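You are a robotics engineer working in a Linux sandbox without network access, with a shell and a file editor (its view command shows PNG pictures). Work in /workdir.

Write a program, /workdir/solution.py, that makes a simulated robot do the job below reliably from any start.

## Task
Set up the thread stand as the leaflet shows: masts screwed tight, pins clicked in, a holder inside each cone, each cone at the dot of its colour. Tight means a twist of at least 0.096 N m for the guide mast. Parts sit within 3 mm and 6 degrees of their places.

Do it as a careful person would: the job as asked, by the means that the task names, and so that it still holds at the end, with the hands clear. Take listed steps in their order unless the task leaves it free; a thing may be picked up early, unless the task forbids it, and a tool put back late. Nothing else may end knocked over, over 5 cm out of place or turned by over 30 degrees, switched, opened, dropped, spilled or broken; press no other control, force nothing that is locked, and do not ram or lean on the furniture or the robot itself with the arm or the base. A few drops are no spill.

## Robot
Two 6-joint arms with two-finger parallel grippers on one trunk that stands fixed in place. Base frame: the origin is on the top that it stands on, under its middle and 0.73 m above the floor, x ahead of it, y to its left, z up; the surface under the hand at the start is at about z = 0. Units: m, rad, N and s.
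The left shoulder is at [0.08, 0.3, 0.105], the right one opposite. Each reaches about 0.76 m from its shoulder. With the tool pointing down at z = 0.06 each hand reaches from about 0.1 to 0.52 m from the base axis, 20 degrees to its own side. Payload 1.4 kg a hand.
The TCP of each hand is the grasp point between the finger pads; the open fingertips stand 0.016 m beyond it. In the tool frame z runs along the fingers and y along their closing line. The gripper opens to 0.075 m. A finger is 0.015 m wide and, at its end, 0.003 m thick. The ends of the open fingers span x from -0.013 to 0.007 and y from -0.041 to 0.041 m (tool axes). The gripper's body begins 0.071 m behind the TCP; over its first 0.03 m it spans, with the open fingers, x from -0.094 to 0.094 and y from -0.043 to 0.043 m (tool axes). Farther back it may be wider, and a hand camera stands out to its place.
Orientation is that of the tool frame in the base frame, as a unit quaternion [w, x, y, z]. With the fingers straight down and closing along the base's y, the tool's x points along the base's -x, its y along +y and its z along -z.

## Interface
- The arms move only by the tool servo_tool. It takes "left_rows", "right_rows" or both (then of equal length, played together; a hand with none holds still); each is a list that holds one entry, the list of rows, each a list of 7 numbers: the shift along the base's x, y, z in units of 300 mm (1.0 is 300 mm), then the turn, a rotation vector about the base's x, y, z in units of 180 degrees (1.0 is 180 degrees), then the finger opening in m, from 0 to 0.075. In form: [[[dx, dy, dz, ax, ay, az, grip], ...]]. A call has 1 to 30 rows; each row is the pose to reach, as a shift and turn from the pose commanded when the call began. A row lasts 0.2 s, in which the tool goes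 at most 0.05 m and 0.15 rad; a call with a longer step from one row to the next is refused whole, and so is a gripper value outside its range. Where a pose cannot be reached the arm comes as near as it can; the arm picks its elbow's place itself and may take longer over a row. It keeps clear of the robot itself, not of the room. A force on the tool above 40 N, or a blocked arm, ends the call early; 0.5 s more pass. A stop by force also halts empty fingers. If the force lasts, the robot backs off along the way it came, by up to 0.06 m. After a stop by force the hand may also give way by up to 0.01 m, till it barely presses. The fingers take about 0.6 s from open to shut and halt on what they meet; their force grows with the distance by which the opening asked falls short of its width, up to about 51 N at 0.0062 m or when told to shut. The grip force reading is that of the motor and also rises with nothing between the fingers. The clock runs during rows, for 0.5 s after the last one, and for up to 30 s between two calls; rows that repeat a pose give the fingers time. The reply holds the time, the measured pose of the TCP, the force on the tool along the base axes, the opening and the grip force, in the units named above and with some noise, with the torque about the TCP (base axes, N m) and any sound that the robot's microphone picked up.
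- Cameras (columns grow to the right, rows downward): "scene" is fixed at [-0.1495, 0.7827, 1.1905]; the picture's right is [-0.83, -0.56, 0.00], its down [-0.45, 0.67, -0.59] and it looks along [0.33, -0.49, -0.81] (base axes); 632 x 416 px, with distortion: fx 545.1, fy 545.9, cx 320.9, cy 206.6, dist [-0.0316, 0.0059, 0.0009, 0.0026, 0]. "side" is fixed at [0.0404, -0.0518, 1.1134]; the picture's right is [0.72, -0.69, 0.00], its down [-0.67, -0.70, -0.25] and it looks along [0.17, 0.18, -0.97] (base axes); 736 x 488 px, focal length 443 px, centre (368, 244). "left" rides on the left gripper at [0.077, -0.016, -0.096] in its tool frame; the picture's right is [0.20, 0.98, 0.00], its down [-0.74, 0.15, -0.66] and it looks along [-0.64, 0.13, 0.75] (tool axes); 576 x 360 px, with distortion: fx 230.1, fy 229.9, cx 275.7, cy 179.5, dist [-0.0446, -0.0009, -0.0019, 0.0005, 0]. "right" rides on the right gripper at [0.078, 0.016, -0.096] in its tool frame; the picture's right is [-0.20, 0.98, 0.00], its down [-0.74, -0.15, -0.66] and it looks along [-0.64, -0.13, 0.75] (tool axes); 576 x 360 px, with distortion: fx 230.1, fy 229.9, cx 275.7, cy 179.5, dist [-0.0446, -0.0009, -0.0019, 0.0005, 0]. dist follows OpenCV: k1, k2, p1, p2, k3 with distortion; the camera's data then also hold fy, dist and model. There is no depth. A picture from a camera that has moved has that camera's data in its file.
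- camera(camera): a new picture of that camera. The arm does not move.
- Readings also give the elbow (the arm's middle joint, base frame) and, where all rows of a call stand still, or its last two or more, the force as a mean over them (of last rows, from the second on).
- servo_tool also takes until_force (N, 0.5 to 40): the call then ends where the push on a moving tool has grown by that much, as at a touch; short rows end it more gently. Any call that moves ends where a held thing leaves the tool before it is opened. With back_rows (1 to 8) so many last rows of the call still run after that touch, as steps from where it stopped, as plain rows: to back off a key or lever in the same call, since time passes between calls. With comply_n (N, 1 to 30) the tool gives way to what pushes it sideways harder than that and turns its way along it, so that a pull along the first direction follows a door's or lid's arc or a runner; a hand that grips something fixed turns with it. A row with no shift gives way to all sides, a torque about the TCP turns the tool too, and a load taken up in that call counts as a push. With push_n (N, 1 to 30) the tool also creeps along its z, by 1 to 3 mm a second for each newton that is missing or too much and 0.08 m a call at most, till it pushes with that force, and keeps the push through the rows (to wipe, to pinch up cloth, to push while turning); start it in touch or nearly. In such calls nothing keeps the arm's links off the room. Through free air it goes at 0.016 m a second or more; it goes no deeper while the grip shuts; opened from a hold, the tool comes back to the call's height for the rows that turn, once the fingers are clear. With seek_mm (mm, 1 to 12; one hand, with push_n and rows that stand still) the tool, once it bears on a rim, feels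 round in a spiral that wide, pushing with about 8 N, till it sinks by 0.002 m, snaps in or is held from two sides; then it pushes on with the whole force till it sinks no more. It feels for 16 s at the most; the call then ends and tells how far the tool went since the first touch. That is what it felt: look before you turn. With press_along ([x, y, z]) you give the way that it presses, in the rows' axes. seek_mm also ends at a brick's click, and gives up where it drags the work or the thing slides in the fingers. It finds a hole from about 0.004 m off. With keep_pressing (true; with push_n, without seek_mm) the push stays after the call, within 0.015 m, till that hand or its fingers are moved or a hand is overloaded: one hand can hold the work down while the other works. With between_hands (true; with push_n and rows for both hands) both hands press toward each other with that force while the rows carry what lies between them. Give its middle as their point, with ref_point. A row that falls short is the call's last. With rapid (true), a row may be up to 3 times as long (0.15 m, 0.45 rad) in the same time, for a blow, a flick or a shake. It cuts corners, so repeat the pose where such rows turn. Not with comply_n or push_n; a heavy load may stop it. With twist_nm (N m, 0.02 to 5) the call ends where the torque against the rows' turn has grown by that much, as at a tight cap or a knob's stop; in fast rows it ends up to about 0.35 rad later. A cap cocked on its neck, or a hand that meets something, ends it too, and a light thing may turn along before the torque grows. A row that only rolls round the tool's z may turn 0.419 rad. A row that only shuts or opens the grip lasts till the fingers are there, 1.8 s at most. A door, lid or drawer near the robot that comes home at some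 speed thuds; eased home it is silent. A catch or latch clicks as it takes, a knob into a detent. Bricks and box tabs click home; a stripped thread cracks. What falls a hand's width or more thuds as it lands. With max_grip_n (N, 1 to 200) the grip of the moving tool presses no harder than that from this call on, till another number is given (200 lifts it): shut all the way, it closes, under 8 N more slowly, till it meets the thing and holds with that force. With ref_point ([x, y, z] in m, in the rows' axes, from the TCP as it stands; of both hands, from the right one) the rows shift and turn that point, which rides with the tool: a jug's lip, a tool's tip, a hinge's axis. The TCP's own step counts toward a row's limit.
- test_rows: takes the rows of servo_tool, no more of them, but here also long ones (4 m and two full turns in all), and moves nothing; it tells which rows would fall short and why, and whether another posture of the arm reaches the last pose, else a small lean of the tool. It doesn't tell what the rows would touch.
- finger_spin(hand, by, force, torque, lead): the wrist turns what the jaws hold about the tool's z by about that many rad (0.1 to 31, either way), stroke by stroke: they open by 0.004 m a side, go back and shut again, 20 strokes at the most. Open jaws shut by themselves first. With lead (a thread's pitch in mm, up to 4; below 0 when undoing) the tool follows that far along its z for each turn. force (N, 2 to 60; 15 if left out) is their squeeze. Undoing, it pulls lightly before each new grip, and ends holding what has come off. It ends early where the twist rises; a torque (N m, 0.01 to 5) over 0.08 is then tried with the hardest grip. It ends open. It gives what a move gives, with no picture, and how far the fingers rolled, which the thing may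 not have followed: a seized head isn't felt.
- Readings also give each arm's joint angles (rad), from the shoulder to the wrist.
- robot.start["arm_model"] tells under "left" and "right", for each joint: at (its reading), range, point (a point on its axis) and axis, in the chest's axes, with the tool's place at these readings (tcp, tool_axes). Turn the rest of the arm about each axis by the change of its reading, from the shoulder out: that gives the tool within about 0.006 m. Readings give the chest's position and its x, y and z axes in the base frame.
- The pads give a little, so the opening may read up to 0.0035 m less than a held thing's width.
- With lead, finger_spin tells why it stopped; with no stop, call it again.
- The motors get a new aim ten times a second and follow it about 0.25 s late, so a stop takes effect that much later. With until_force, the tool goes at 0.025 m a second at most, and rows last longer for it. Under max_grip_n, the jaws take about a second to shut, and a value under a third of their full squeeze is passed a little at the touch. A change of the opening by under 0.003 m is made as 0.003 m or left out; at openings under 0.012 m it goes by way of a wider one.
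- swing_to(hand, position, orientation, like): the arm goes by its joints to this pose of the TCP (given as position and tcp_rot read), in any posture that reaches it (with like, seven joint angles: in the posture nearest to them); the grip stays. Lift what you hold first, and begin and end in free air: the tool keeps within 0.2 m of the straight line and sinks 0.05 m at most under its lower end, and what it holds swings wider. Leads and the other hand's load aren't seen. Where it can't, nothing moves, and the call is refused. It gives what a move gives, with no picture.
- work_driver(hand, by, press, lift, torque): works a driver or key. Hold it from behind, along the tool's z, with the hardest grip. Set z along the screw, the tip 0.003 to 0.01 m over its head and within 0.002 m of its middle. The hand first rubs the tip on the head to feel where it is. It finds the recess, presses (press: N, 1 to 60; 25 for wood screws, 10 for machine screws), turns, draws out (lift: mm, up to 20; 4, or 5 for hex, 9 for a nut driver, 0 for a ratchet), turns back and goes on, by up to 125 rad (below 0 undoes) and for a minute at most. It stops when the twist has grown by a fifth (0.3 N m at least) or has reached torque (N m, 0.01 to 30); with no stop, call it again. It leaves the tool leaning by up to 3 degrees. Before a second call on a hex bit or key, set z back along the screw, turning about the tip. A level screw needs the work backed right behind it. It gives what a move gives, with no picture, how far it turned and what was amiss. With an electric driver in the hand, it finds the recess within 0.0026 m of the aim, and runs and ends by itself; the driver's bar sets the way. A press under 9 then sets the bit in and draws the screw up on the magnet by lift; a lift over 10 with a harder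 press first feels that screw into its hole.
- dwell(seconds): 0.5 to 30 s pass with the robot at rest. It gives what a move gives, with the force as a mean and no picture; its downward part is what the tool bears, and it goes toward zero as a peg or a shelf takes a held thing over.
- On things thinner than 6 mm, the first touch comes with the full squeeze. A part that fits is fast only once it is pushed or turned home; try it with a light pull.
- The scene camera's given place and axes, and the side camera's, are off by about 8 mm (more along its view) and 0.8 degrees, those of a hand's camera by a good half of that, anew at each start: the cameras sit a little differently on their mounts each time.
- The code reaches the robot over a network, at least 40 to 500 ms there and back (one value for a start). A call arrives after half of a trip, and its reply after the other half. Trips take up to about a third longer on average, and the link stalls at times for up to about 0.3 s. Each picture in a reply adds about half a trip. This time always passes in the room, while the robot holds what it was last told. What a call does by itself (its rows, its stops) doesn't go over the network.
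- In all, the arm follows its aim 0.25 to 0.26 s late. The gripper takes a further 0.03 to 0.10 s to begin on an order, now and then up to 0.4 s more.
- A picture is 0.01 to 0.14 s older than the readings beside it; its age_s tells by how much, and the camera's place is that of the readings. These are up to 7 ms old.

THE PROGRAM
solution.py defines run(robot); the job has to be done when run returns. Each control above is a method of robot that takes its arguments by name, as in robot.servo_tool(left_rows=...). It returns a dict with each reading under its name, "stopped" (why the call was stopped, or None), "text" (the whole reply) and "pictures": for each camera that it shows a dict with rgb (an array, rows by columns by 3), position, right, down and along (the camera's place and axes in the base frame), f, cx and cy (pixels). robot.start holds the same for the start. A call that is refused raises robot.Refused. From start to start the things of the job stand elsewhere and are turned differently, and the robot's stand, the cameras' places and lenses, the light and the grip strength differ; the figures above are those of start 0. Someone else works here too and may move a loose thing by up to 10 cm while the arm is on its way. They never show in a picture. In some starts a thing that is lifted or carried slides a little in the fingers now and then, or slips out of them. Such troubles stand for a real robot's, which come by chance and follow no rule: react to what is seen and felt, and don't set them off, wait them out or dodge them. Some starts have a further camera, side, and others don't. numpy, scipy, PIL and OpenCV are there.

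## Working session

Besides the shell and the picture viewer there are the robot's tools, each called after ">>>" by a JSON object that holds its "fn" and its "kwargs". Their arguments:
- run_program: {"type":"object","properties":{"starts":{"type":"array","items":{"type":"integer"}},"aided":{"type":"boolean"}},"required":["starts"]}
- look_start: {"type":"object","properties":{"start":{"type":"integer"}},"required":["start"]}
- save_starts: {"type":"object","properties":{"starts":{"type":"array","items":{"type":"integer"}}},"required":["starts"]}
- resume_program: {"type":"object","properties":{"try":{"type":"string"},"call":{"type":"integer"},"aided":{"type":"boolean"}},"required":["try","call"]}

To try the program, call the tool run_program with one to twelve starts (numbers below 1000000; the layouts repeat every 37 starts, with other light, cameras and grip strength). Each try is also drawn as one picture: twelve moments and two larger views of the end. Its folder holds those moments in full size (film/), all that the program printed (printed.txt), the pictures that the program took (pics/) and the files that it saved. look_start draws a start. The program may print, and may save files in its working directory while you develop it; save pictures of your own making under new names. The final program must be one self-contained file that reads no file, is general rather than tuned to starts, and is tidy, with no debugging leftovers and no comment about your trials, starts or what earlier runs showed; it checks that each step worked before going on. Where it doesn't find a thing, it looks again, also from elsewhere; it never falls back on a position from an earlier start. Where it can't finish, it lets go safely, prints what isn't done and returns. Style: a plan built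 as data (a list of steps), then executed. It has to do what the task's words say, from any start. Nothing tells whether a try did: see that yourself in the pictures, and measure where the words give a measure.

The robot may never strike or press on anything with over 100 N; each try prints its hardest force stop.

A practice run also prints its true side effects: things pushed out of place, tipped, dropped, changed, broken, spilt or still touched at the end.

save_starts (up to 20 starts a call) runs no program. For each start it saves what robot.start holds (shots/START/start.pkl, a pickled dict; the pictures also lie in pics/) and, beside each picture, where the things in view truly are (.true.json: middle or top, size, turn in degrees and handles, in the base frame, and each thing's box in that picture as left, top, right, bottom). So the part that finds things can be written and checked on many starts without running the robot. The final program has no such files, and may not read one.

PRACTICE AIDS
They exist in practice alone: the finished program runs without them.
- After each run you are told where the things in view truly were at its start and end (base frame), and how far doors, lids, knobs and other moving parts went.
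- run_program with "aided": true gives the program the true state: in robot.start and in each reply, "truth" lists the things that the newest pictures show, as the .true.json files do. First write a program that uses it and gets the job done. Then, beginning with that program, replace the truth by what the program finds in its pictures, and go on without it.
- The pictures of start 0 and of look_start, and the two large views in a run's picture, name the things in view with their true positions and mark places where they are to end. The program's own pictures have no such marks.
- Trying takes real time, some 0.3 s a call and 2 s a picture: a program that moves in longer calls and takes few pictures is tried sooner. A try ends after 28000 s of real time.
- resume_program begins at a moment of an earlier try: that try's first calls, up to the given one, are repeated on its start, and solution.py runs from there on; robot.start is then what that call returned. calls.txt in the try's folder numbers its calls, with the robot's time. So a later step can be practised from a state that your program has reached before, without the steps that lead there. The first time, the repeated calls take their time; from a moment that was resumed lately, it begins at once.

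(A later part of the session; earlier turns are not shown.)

View /workdir/tmp/s0_side.png

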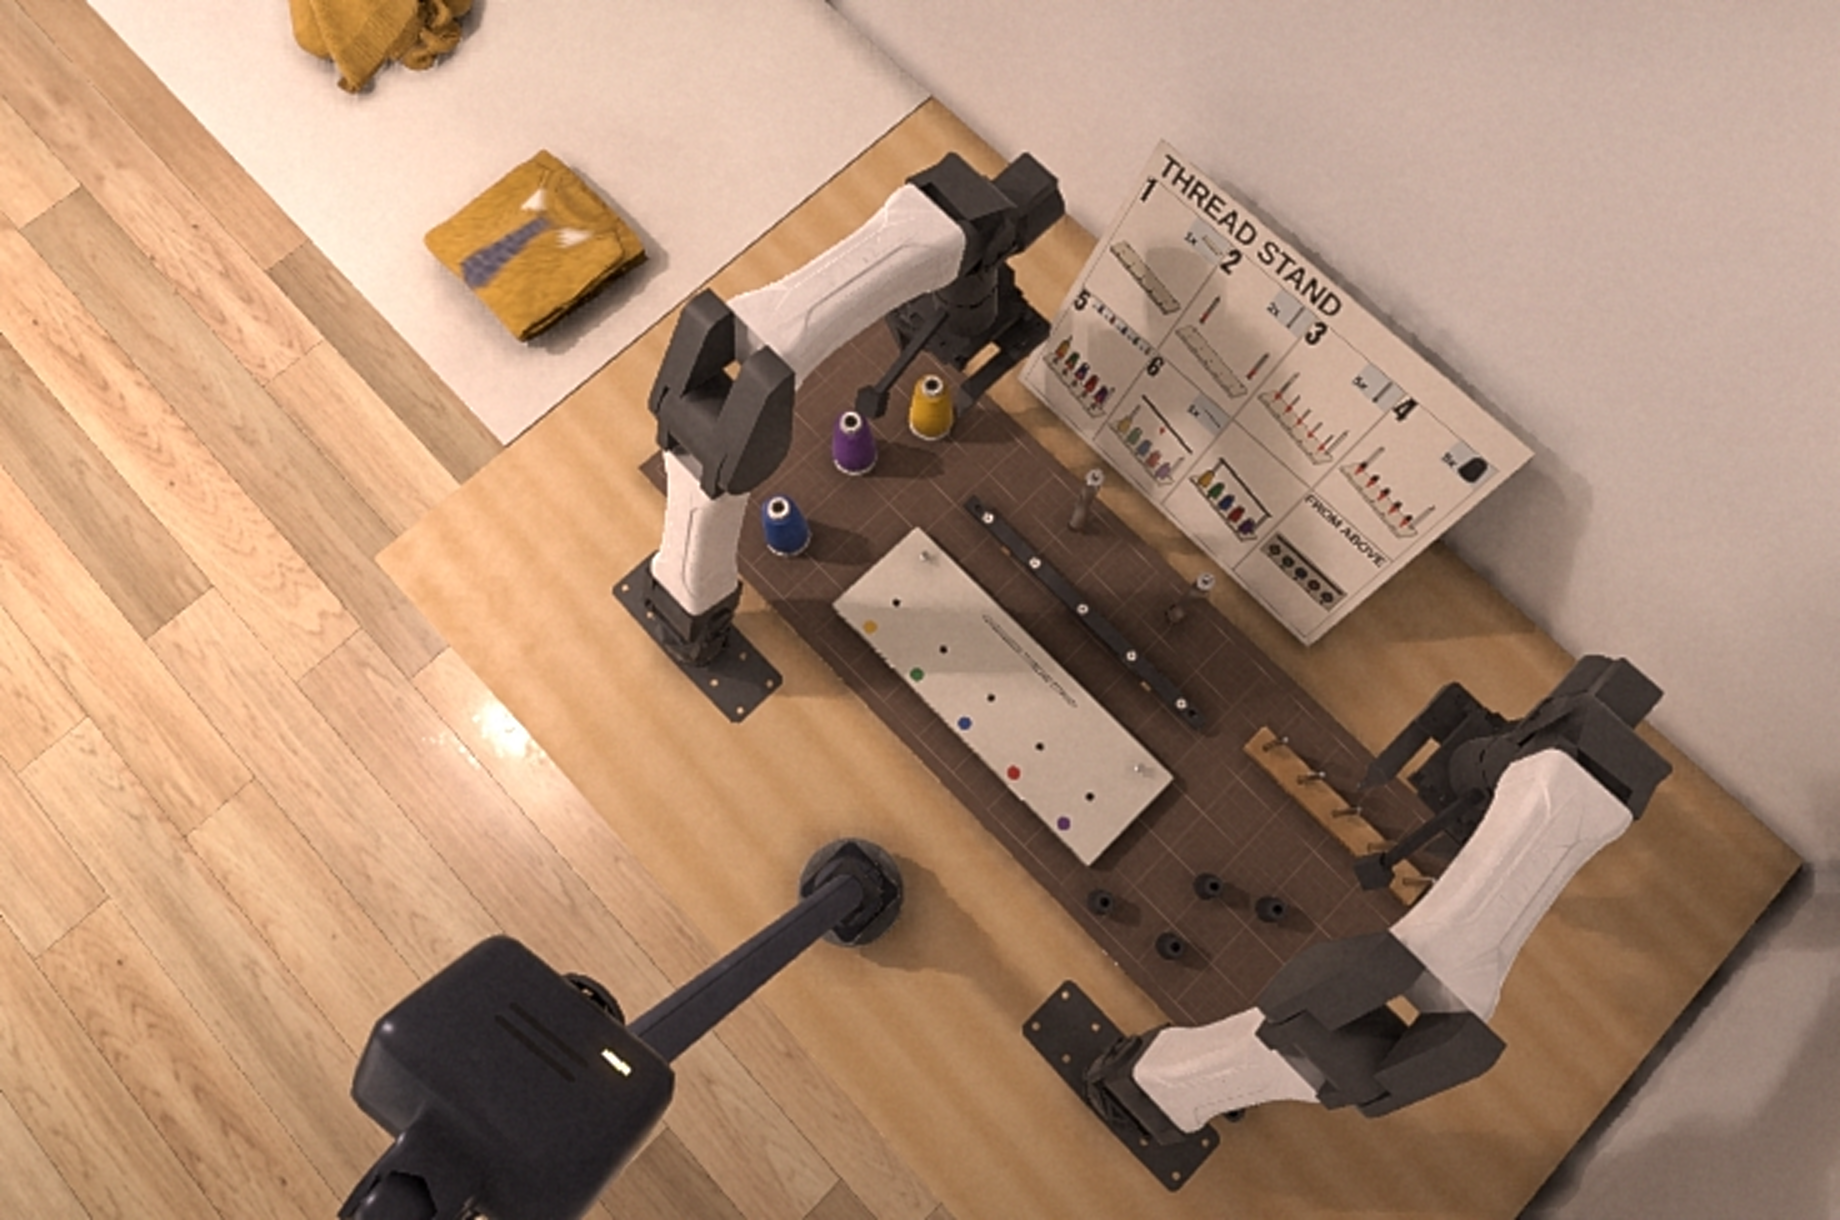

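View /workdir/tmp/s0_scene.png

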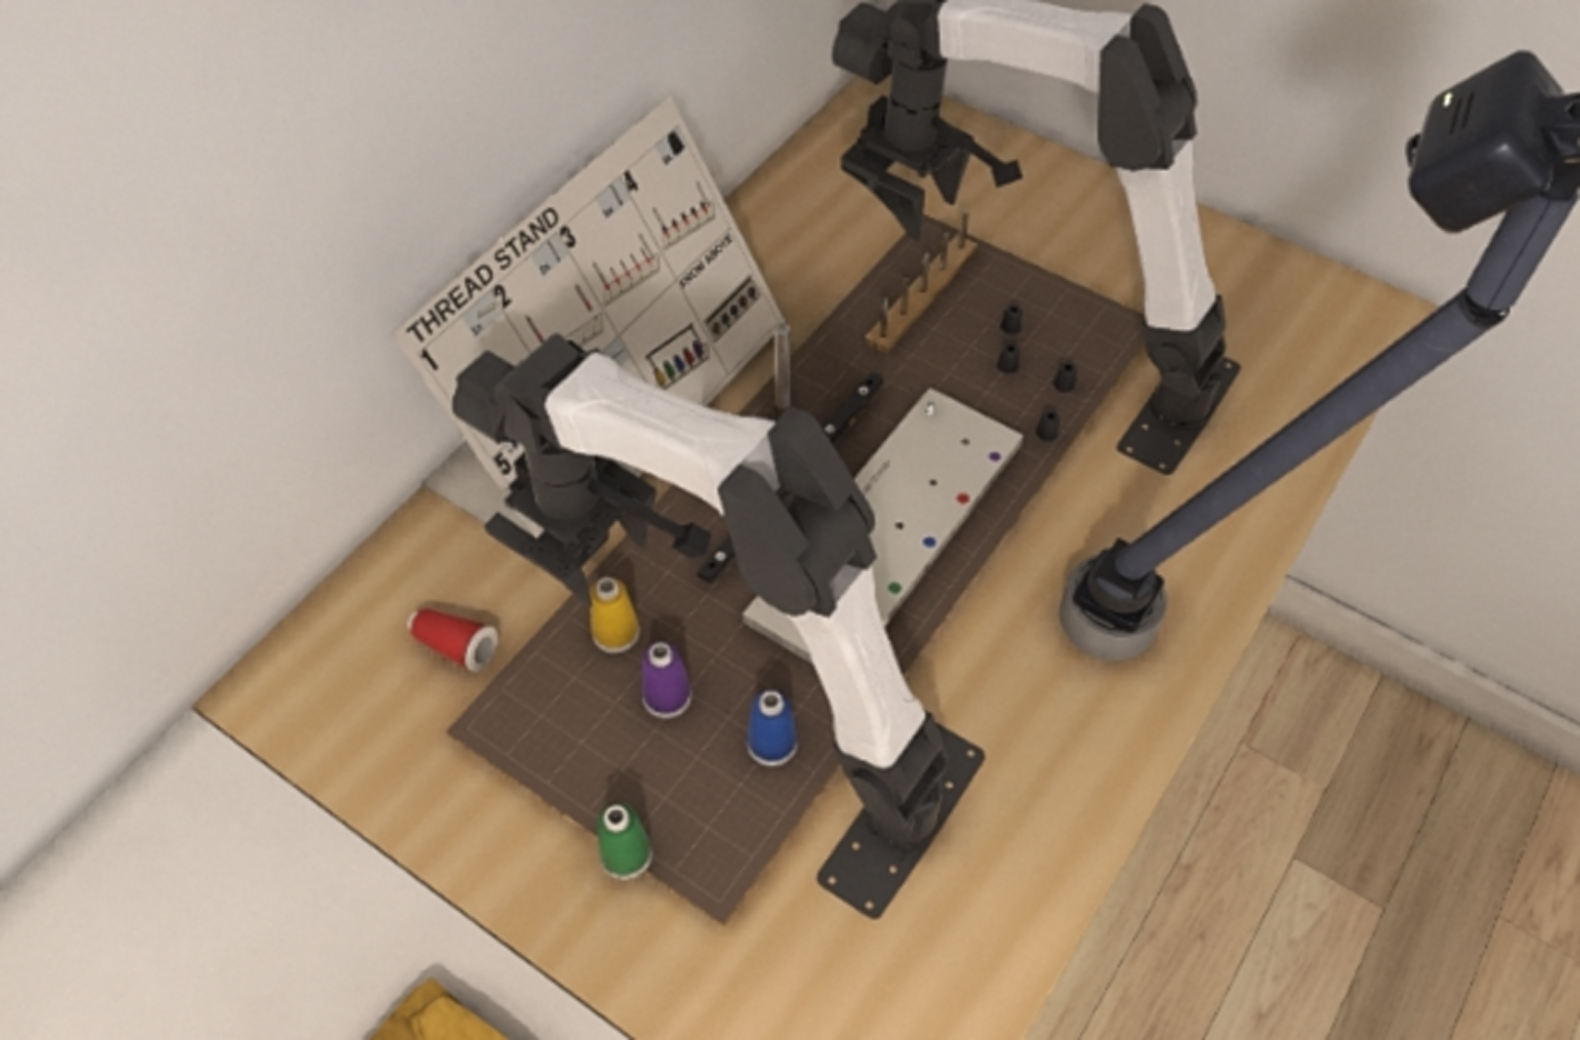

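```bash
cd /workdir; cat > tmp/mont.py <<'E'
import pickle, numpy as np, cv2, sys
def load(s): return pickle.load(open(f'/workdir/shots/{s}/start.pkl','rb'))
def mont(ims,cols,w,h):
    ims=[cv2.resize(i,(w,h),interpolation=cv2.INTER_AREA) for i in ims]
    while len(ims)%cols: ims.append(np.zeros_like(ims[0]))
    return np.vstack([np.hstack(ims[i:i+cols]) for i in range(0,len(ims),cols)])
if __name__=='__main__':
    c=sys.argv[1]; ss=eval(sys.argv[2]); ims=[]
    for s in ss:
        im=np.ascontiguousarray(load(s)['pictures'][c]['rgb'][:,:,::-1])
        cv2.putText(im,str(s),(5,25),0,0.9,(0,0,255),2); ims.append(im)
    cv2.imwrite('/workdir/tmp/m.png',mont(ims,3,640,424))
E
python3 tmp/mont.py scene "[1,3,8,9,14,19,20,34,36]"; cp tmp/m.png tmp/m1.png; python3 tmp/mont.py side "[1,3,8,9,14,19,20,34,36]"
python3 - <<'E'
import sys; sys.path.insert(0,'/workdir/tmp')
from mont import *
for s in range(0,40,2):
    d=load(s); p=d['pictures']
    print(s,[(c,p[c]['rgb'].shape[:2],p[c]['position'].round(2).tolist(),round(p[c]['f'])) for c in ['scene','side']], p['left']['rgb'].shape[:2], p['left']['f'], d['left_position'], d['chest position'])
E
```

```text
0 [('scene', (416, 632), [-0.15, 0.78, 1.19], 545), ('side', (488, 736), [0.04, -0.05, 1.11], 443)] (360, 576) 230.1 [0.3951, 0.294, 0.122] [-0.0, -0.0, 0.1049]
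2 [('scene', (416, 632), [-0.19, 0.71, 0.7], 482), ('side', (488, 736), [-0.77, 1.59, 1.37], 670)] (360, 576) 230.1 [0.3979, 0.2939, 0.1166] [0.0001, 0.0001, 0.105]
4 [('scene', (416, 632), [0.35, 1.06, 1.39], 545), ('side', (488, 736), [0.03, -0.61, 0.93], 406)] (360, 576) 230.1 [0.3976, 0.2942, 0.1144] [-0.0, 0.0, 0.105]
6 [('scene', (416, 632), [-0.27, 0.76, 1.15], 526), ('side', (488, 736), [0.56, 0.6, 0.89], 586)] (360, 576) 230.1 [0.3959, 0.2948, 0.1164] [-0.0001, 0.0, 0.1051]
8 [('scene', (416, 632), [0.04, -0.31, 0.99], 358), ('side', (488, 736), [-0.29, 0.78, 1.27], 670)] (360, 576) 230.1 [0.1858, 0.6283, 0.1111] [-0.0001, 0.0001, 0.1049]
10 [('scene', (416, 632), [-0.09, 0.3, 0.91], 412), ('side', (488, 736), [0.05, -0.6, 0.91], 462)] (360, 576) 230.1 [0.3974, 0.2953, 0.1147] [-0.0, 0.0002, 0.1052]
12 [('scene', (416, 632), [-0.3, 0.71, 1.09], 545), ('side', (488, 736), [0.58, 0.62, 0.84], 559)] (360, 576) 230.1 [0.3977, 0.2937, 0.1116] [0.0, 0.0002, 0.105]
14 [('scene', (416, 632), [-0.07, 0.3, 0.97], 385), ('side', (488, 736), [0.56, 0.32, 0.97], 544)] (360, 576) 230.1 [0.3977, 0.2947, 0.1141] [-0.0001, 0.0, 0.1048]
16 [('scene', (416, 632), [-0.46, 0.93, 0.82], 545), ('side', (488, 736), [-1.61, 1.89, 1.16], 670)] (360, 576) 230.1 [0.3971, 0.2939, 0.1147] [-0.0001, -0.0001, 0.105]
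18 [('scene', (416, 632), [0.4, 0.98, 1.17], 545), ('side', (488, 736), [-0.18, -0.34, 0.9], 483)] (360, 576) 230.1 [0.3979, 0.2944, 0.1141] [-0.0001, -0.0002, 0.1048]
20 [('scene', (416, 632), [-0.24, 0.75, 0.68], 500), ('side', (488, 736), [-0.14, 0.39, 1.39], 635)] (360, 576) 230.1 [0.3974, 0.2942, 0.1147] [0.0001, 0.0002, 0.1049]
22 [('scene', (416, 632), [-0.29, 0.7, 1.11], 545), ('side', (488, 736), [0.41, 0.93, 1.06], 651)] (360, 576) 230.1 [0.397, 0.2944, 0.1153] [-0.0002, -0.0001, 0.105]
24 [('scene', (416, 632), [-0.23, 0.39, 0.83], 464), ('side', (488, 736), [-0.19, 1.07, 1.31], 670)] (360, 576) 230.1 [0.3977, 0.295, 0.1146] [0.0002, -0.0001, 0.105]
26 [('scene', (416, 632), [-0.02, 0.64, 0.9], 397), ('side', (488, 736), [-0.06, -0.13, 1.4], 656)] (360, 576) 230.1 [0.3975, 0.293, 0.106] [-0.0, 0.0, 0.1049]
28 [('scene', (416, 632), [0.59, 0.52, 0.95], 436), ('side', (488, 736), [-0.06, 0.2, 1.08], 553)] (360, 576) 230.1 [0.3974, 0.2945, 0.1149] [-0.0003, 0.0001, 0.1047]
30 [('scene', (416, 632), [0.11, -0.65, 0.95], 351), ('side', (488, 736), [-0.16, 0.71, 1.22], 644)] (360, 576) 230.1 [0.3979, 0.2946, 0.1153] [-0.0001, 0.0002, 0.1051]
32 [('scene', (416, 632), [-0.56, 0.89, 0.87], 545), ('side', (488, 736), [0.03, 0.07, 1.12], 578)] (360, 576) 230.1 [0.397, 0.2947, 0.116] [0.0001, 0.0003, 0.1049]
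34 [('scene', (416, 632), [-0.15, 0.33, 0.87], 402), ('side', (488, 736), [-0.28, -0.61, 0.73], 481)] (360, 576) 230.1 [0.3978, 0.2948, 0.1108] [0.0001, -0.0, 0.1049]
36 [('scene', (416, 632), [0.53, 0.62, 0.9], 446), ('side', (488, 736), [-0.18, 0.41, 1.38], 618)] (360, 576) 230.1 [0.397, 0.2939, 0.1145] [-0.0001, -0.0001, 0.1049]
38 [('scene', (416, 632), [-0.14, 0.37, 1.41], 545), ('side', (488, 736), [-0.39, 1.31, 1.23], 670)] (360, 576) 230.1 [0.3983, 0.2947, 0.1039] [-0.0001, 0.0001, 0.1052]
```

View /workdir/tmp/m1.png

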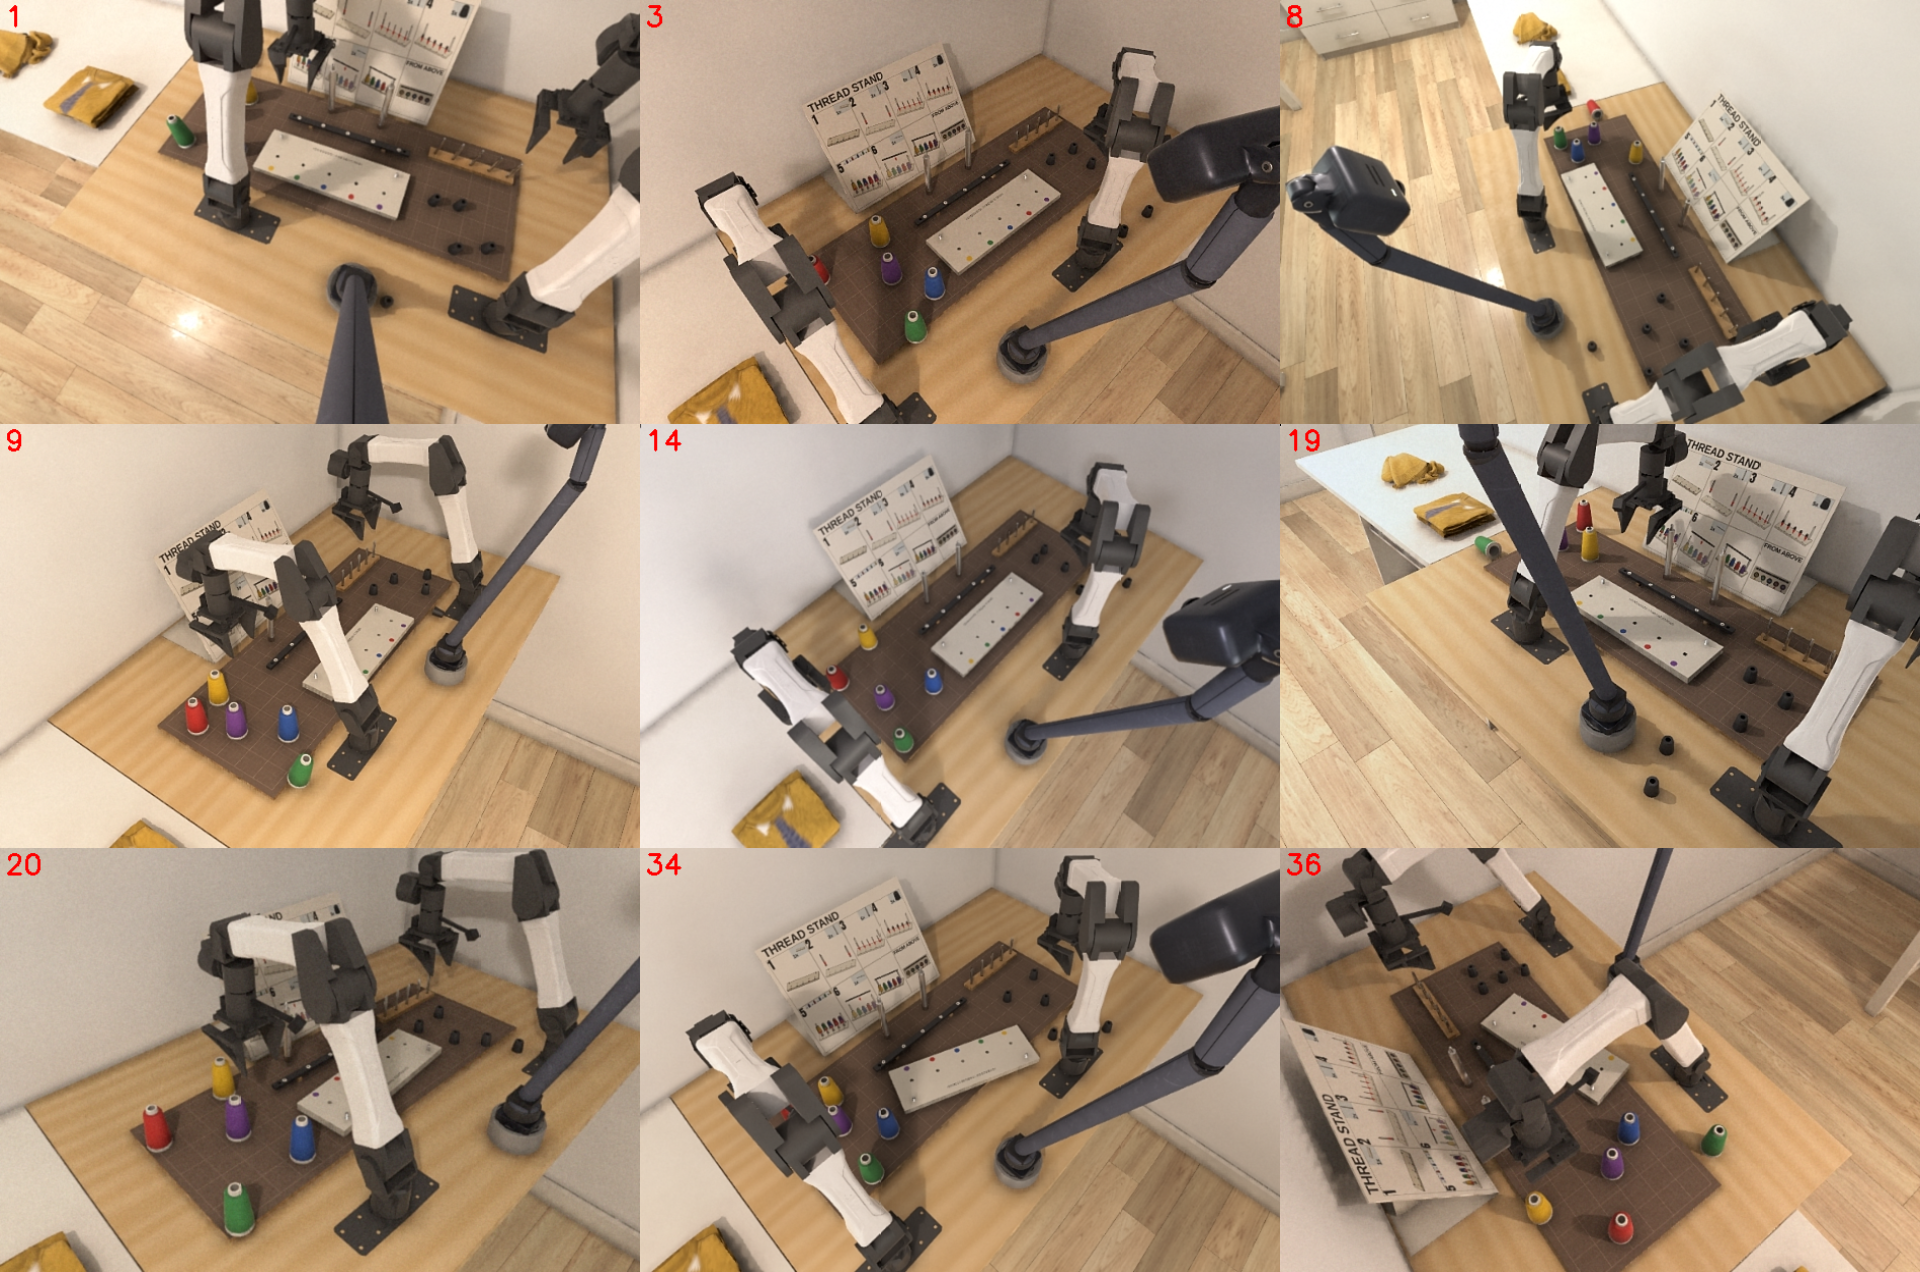

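View /workdir/tmp/m.png

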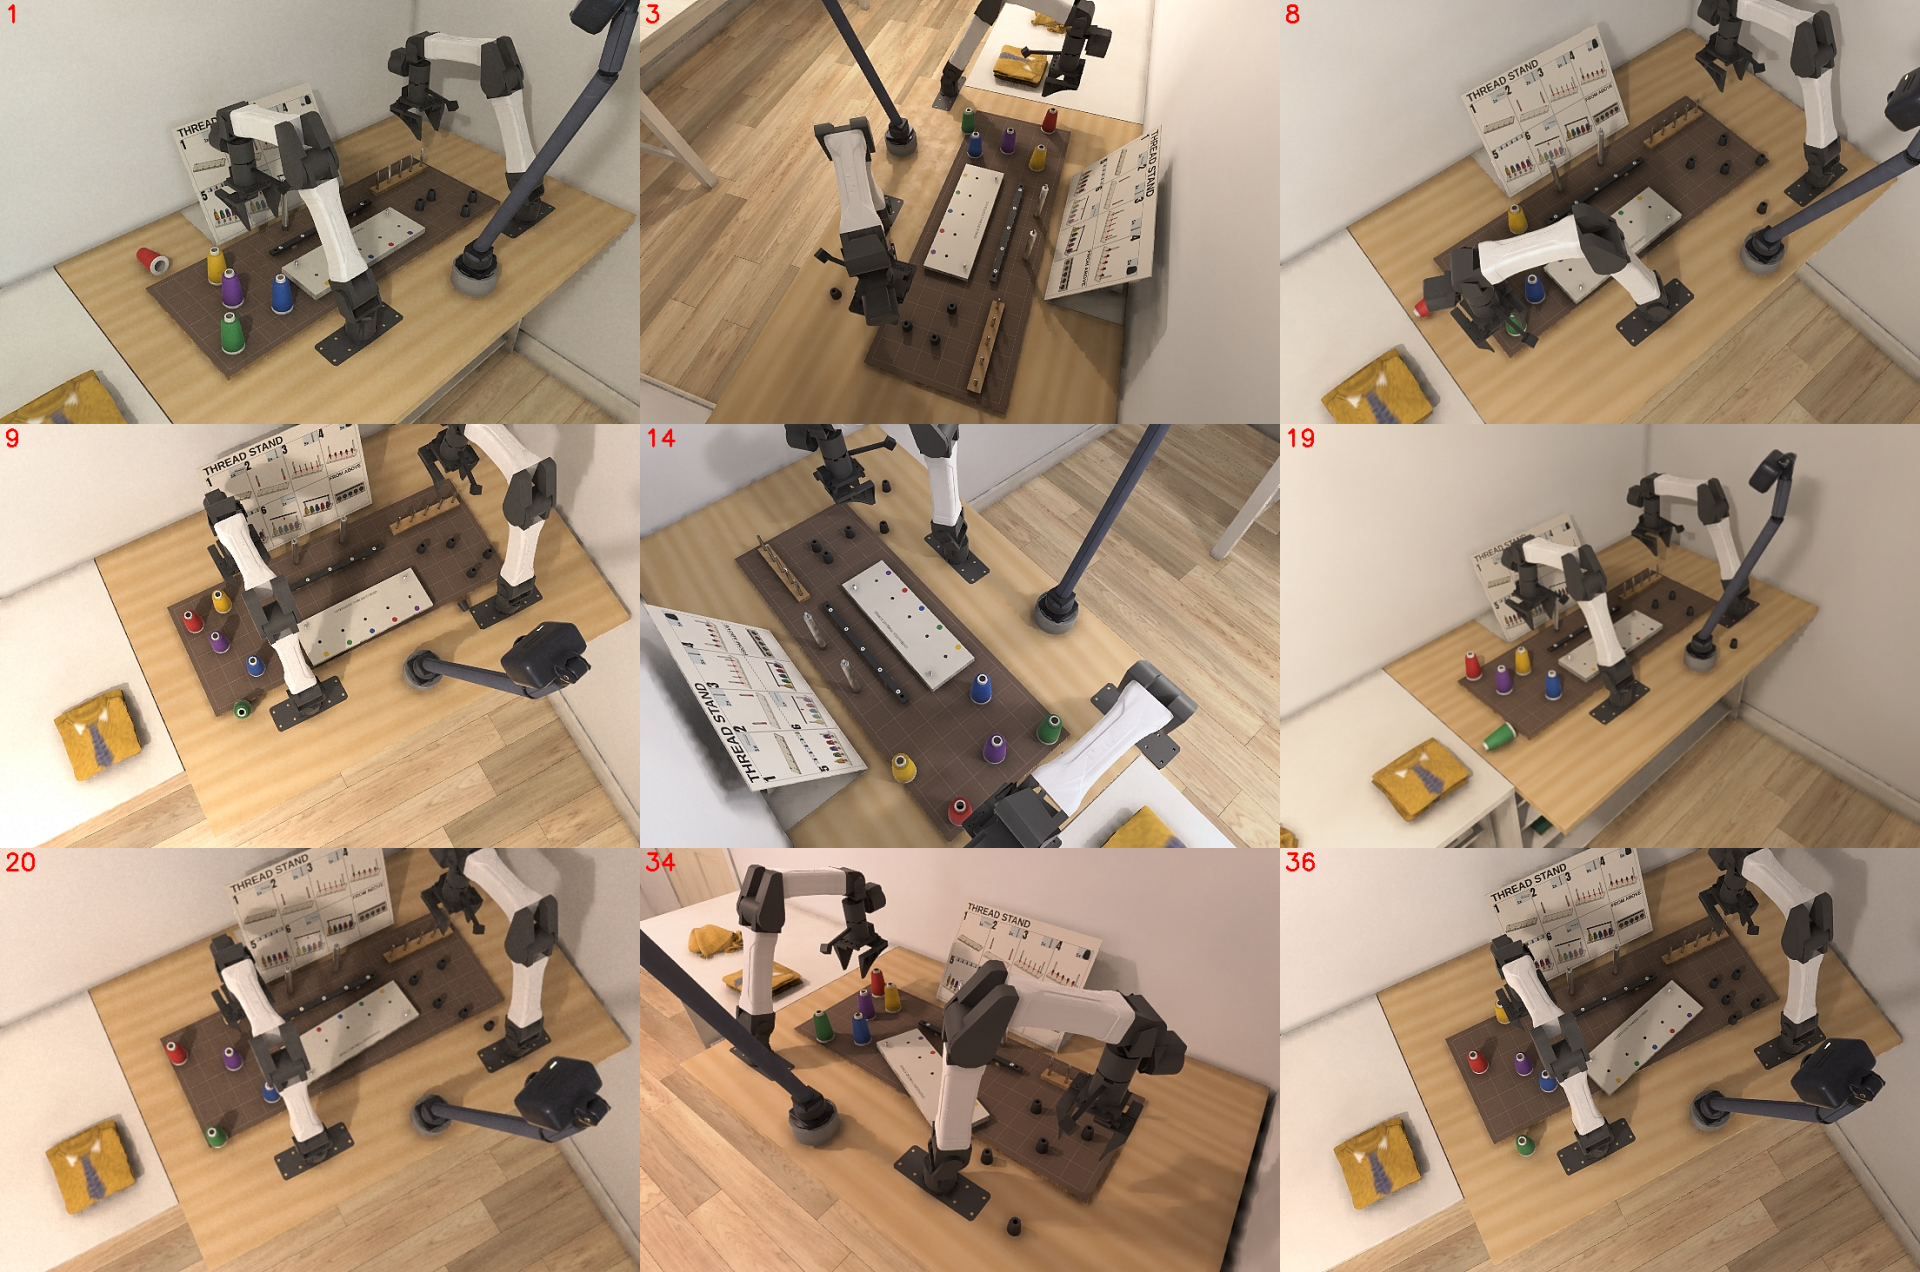

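```bash
cd /workdir; cat > tmp/exp_head.py <<'E'
import numpy as np, pickle, time, cv2
from scipy.spatial.transform import Rotation as Rot
DOWN=np.array([[-1,0,0],[0,1,0],[0,0,-1.]])
def q2R(q): return Rot.from_quat([q[1],q[2],q[3],q[0]]).as_matrix()
def rz(d): return Rot.from_euler('z',d,degrees=True).as_matrix()
def ry(d): return Rot.from_euler('y',d,degrees=True).as_matrix()
def rx(d): return Rot.from_euler('x',d,degrees=True).as_matrix()
class X:
    def __init__(s,robot):
        s.r=robot; s.last=robot.start; s.g={h:robot.start[h+'_grip_width'] for h in ('left','right')}; s.log=[]
    def pose(s,h): return np.array(s.last[h+'_position']),q2R(s.last[h+'_tcp_rot'])
    def rel(s,h,d,rv=(0,0,0),g=None,step=0.03,hold=0,**kw):
        if g is not None: s.g[h]=g
        d=np.array(d,float); rv=np.array(rv,float)
        n=int(max(1,np.ceil(np.linalg.norm(d)/step),np.ceil(np.linalg.norm(rv)/0.12)))
        rows=[[*(d*k/n/0.3),*(rv*k/n/np.pi),s.g[h]] for k in range(1,n+1)]
        rows+= [rows[-1]]*hold
        rows=[[float(v) for v in r] for r in rows]
        s.last=s.r.servo_tool(**{h+'_rows':[rows]},**kw)
        return s.last
    def go(s,h,p,R,g=None,it=1,**kw):
        for i in range(it):
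            p0,R0=s.pose(h)
            s.rel(h,np.array(p)-p0,Rot.from_matrix(R@R0.T).as_rotvec(),g,**kw)
        p0,R0=s.pose(h)
        print('go',h,np.round(p,3),'err',np.round((p0-p)*1000,1),np.round(np.degrees(Rot.from_matrix(R0@R.T).as_rotvec()),1),s.last['stopped'],'t',s.last['t'],list(s.last['pictures']))
    def pic(s,c,tag=''):
        r=s.r.camera(camera=c); r['tag']=tag; r['cam']=c; s.log.append(r); return r
    def save(s): pickle.dump(s.log,open('log.pkl','wb'))
E
cat tmp/exp_head.py > solution.py; cat >> solution.py <<'E'
def run(robot):
    x=X(robot); t0=time.time()
    x.go('left',[0.35,0.33,0.25],DOWN); print(x.last['text'])
    x.go('right',[0.33,-0.25,0.25],DOWN)
    r=x.pic('right'); print(r['text'], r.keys())
    x.go('right',[0.33,-0.05,0.28],ry(-35)@DOWN); x.pic('right','leaflet')
    x.go('right',[0.45,-0.05,0.26],ry(-25)@DOWN); x.pic('right','leaflet')
    x.go('right',[0.45,0.08,0.26],ry(-25)@DOWN); x.pic('right','leaflet')
    x.go('right',[0.30,0.0,0.22],DOWN); x.pic('right','base')
    x.go('right',[0.29,0.0,0.12],DOWN); x.pic('right','base')
    x.go('right',[0.29,-0.08,0.08],DOWN); x.pic('right','base')
    x.go('right',[0.33,-0.10,0.07],DOWN); x.pic('right','base')
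    x.go('right',[0.32,-0.22,0.07],DOWN); x.pic('right','holder')
    x.go('right',[0.39,-0.25,0.08],DOWN); x.pic('right','pins')
    x.go('right',[0.39,-0.25,0.2],DOWN);
    x.go('right',[0.39,-0.02,0.2],ry(-20)@DOWN); x.pic('right','mast')
    x.go('right',[0.40,-0.02,0.08],ry(-20)@DOWN); x.pic('right','mast')
    x.pic('side'); x.pic('scene')
    print(time.time()-t0)
    x.save()
E
```

```text
(no output)
```

>>> {"fn": "run_program", "kwargs": {"starts": [12], "aided": true}}

```text
start 12: the program ran to its end; ended at 25 s after 28 calls; force stops 0; side effects: none; picture: runs/003_start12/film.png
truly, at the start (base frame, m): thread stand base middle [0.29, 0.04, 0.025], turned -90.0 degrees; cone holder middle [0.117, -0.201, 0.014], turned -143.0 degrees; thread cone middle [0.396, 0.262, 0.052], turned -15.0 degrees; cone holder middle [0.226, -0.25, 0.023], turned -1.0 degrees; thread cone middle [0.291, 0.422, 0.052], turned 86.0 degrees; cone holder middle [0.133, -0.389, 0.014], turned 141.0 degrees; thread cone middle [0.269, 0.325, 0.052], turned -27.0 degrees; cone holder middle [0.322, -0.217, 0.023], turned -171.0 degrees; thread cone middle [0.417, 0.428, 0.052], turned -114.0 degrees; cone holder middle [0.308, -0.31, 0.023], turned -3.0 degrees; thread cone middle [0.35, 0.355, 0.052], turned -90.0 degrees; thread guide bar middle [0.41, 0.04, 0.021], turned -90.0 degrees; spool pin middle [0.44, -0.185, 0.043], turned -90.0 degrees; spool pin middle [0.44, -0.23, 0.043], turned -90.0 degrees; spool pin middle [0.44, -0.275, 0.043], turned -90.0 degrees; spool pin middle [0.44, -0.32, 0.043], turned -90.0 degrees
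truly, at the end (base frame, m): thread stand base middle [0.29, 0.04, 0.025], turned -90.0 degrees; cone holder middle [0.117, -0.201, 0.014], turned -143.0 degrees; thread cone middle [0.396, 0.262, 0.052], turned -15.0 degrees; cone holder middle [0.226, -0.25, 0.023], turned -1.0 degrees; thread cone middle [0.291, 0.422, 0.052], turned 86.0 degrees; cone holder middle [0.133, -0.389, 0.014], turned 141.0 degrees; thread cone middle [0.269, 0.325, 0.052], turned -27.0 degrees; cone holder middle [0.322, -0.217, 0.023], turned -171.0 degrees; thread cone middle [0.417, 0.428, 0.052], turned -114.0 degrees; cone holder middle [0.308, -0.31, 0.023], turned -3.0 degrees; thread cone middle [0.35, 0.355, 0.052], turned -90.0 degrees; thread guide bar middle [0.41, 0.04, 0.021], turned -90.0 degrees; spool pin middle [0.44, -0.185, 0.043], turned -90.0 degrees; spool pin middle [0.44, -0.23, 0.043], turned -90.0 degrees; spool pin middle [0.44, -0.275, 0.043], turned -90.0 degrees; spool pin middle [0.44, -0.32, 0.043], turned -90.0 degrees
go left [0.35 0.33 0.25] err [ 35.5 -23.7 -99.5] [-0.7  0.5  0.5] None t 1.2 []
t: 1.2
left_position: [0.3855, 0.3063, 0.1505]
left_tcp_rot: [-0.004, -0.004, 1.0, -0.006]
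left_ft_force: [-1.9, -0.5, -2.8]
left_moment: [-0.05, -0.19, 0.04]
left_grip_width: 0.0749
left_grasp_force: 0.2
left_joint angles: [-0.023, 0.4, 0.0, 1.243, 1.506, 1.559, -0.014]
left_elbow: [0.1831, 0.303, 0.3481]
left hand out of reach, approached as far as the arm can: row 3 (row 3: joint 4 at its end (1 is at the shoulder); short by 0.022 m and 0.0 rad)
right_position: [0.3982, -0.2944, 0.1235]
right_tcp_rot: [-0.007, 0.002, 1.0, 0.005]
right_ft_force: [0.0, 0.3, -0.1]
right_moment: [-0.01, -0.01, 0.0]
right_grip_width: 0.0749
right_grasp_force: 0.0
right_joint angles: [0.01, 0.447, 0.0, 1.285, 1.424, 1.56, 0.014]
right_elbow: [0.1938, -0.2991, 0.343]
left joints allow a turn about the tool's z of: [2.094, -2.094]
chest position: [0.0, 0.0002, 0.105]
chest axes: [[1.0, 0.0, 0.0], [0.0, 1.0, 0.0], [0.0, 0.0, 1.0]]
go right [ 0.33 -0.25  0.25] err [ 47.8 -32.4 -96.8] [0.5 1.  0.3] None t 2.4 []
taken dict_keys(['stopped', 'text', 'taken', 'truth', 'pictures', 'tag', 'cam'])
go right [ 0.33 -0.05  0.28] err [-1.3  2.6  2.6] [ 1.8 -0.2  1.3] None t 5.2 []
go right [ 0.45 -0.05  0.26] err [-120.7   -0.3   22.8] [  1.1 -10.7  -0. ] None t 6.4 []
go right [0.45 0.08 0.26] err [-113.4 -123.7   20.7] [  1.1 -10.7  -0.1] None t 7.6 []
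go right [0.3  0.   0.22] err [ 36.3 -43.9  60.8] [  1.  -35.6  -0.3] None t 8.8 []
go right [0.29 0.   0.12] err [-1.4  0.4  2.3] [-0.9 -0.2  0.7] None t 11.0 []
go right [ 0.29 -0.08  0.08] err [ -2.3  -2.4 -11.5] [-1.4  2.5 -1.6] None t 12.9 []
go right [ 0.33 -0.1   0.07] err [-1.6  4.5  7.2] [ 1.6 -1.3  0.1] None t 14.3 []
go right [ 0.32 -0.22  0.07] err [ 5.8  2.2 -4.2] [ 0.1  0.7 -0.5] None t 16.3 []
go right [ 0.39 -0.25  0.08] err [-1.6 -3.8  4.7] [ 0.3 -1.4  0.9] None t 18.1 []
go right [ 0.39 -0.25  0.2 ] err [  3.9  -1.6 -43.2] [ 0.3 -1.7  1.3] None t 19.7 []
go right [ 0.39 -0.02  0.2 ] err [ -7.9 -27.7  -7.4] [0.9 3.6 0.6] None t 22.2 []
go right [ 0.4  -0.02  0.08] err [-0.4  0.6  6.9] [-0.1  0.7 -0.6] None t 24.1 []
21.827837228775024
```

```bash
cd /workdir; ls runs/003_start12 runs/003_start12/pics; cat runs/003_start12/calls.txt | head -8; cat > tmp/view.py <<'E'
import sys, cv2, numpy as np, glob
# usage: view.py out cols scale files...
out=sys.argv[1]; cols=int(sys.argv[2]); sc=float(sys.argv[3]); ims=[]
for f in sys.argv[4:]:
    im=cv2.imread(f); im=cv2.resize(im,None,fx=sc,fy=sc,interpolation=cv2.INTER_CUBIC)
    cv2.putText(im,f.split('/')[-1][:-4],(5,18),0,0.6,(0,0,255),2); ims.append(im)
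h=max(i.shape[0] for i in ims); w=max(i.shape[1] for i in ims)
ims=[cv2.copyMakeBorder(i,0,h-i.shape[0],0,w-i.shape[1],0) for i in ims]
while len(ims)%cols: ims.append(np.zeros_like(ims[0]))
cv2.imwrite(out,np.vstack([np.hstack(ims[i:i+cols]) for i in range(0,len(ims),cols)]))
E
python3 tmp/view.py tmp/m.png 3 1.1 runs/003_start12/pics/*right.png
```

```text
runs/003_start12:
calls.txt
film
film.png
log.pkl
pics
printed.txt
solution.py

runs/003_start12/pics:
000_left.json
000_left.png
000_right.json
000_right.png
000_scene.json
000_scene.png
000_side.json
000_side.png
003_right.json
003_right.png
006_right.json
006_right.png
008_right.json
008_right.png
010_right.json
010_right.png
012_right.json
012_right.png
015_right.json
015_right.png
017_right.json
017_right.png
019_right.json
019_right.png
022_right.json
022_right.png
024_right.json
024_right.png
028_right.json
028_right.png
030_right.json
030_right.png
031_side.json
031_side.png
032_scene.json
032_scene.png
1 1.2 s servo_tool
2 2.4 s servo_tool
3 2.6 s camera
4 5.2 s servo_tool
5 5.4 s camera
6 6.4 s servo_tool
7 6.6 s camera
8 7.6 s servo_tool
```

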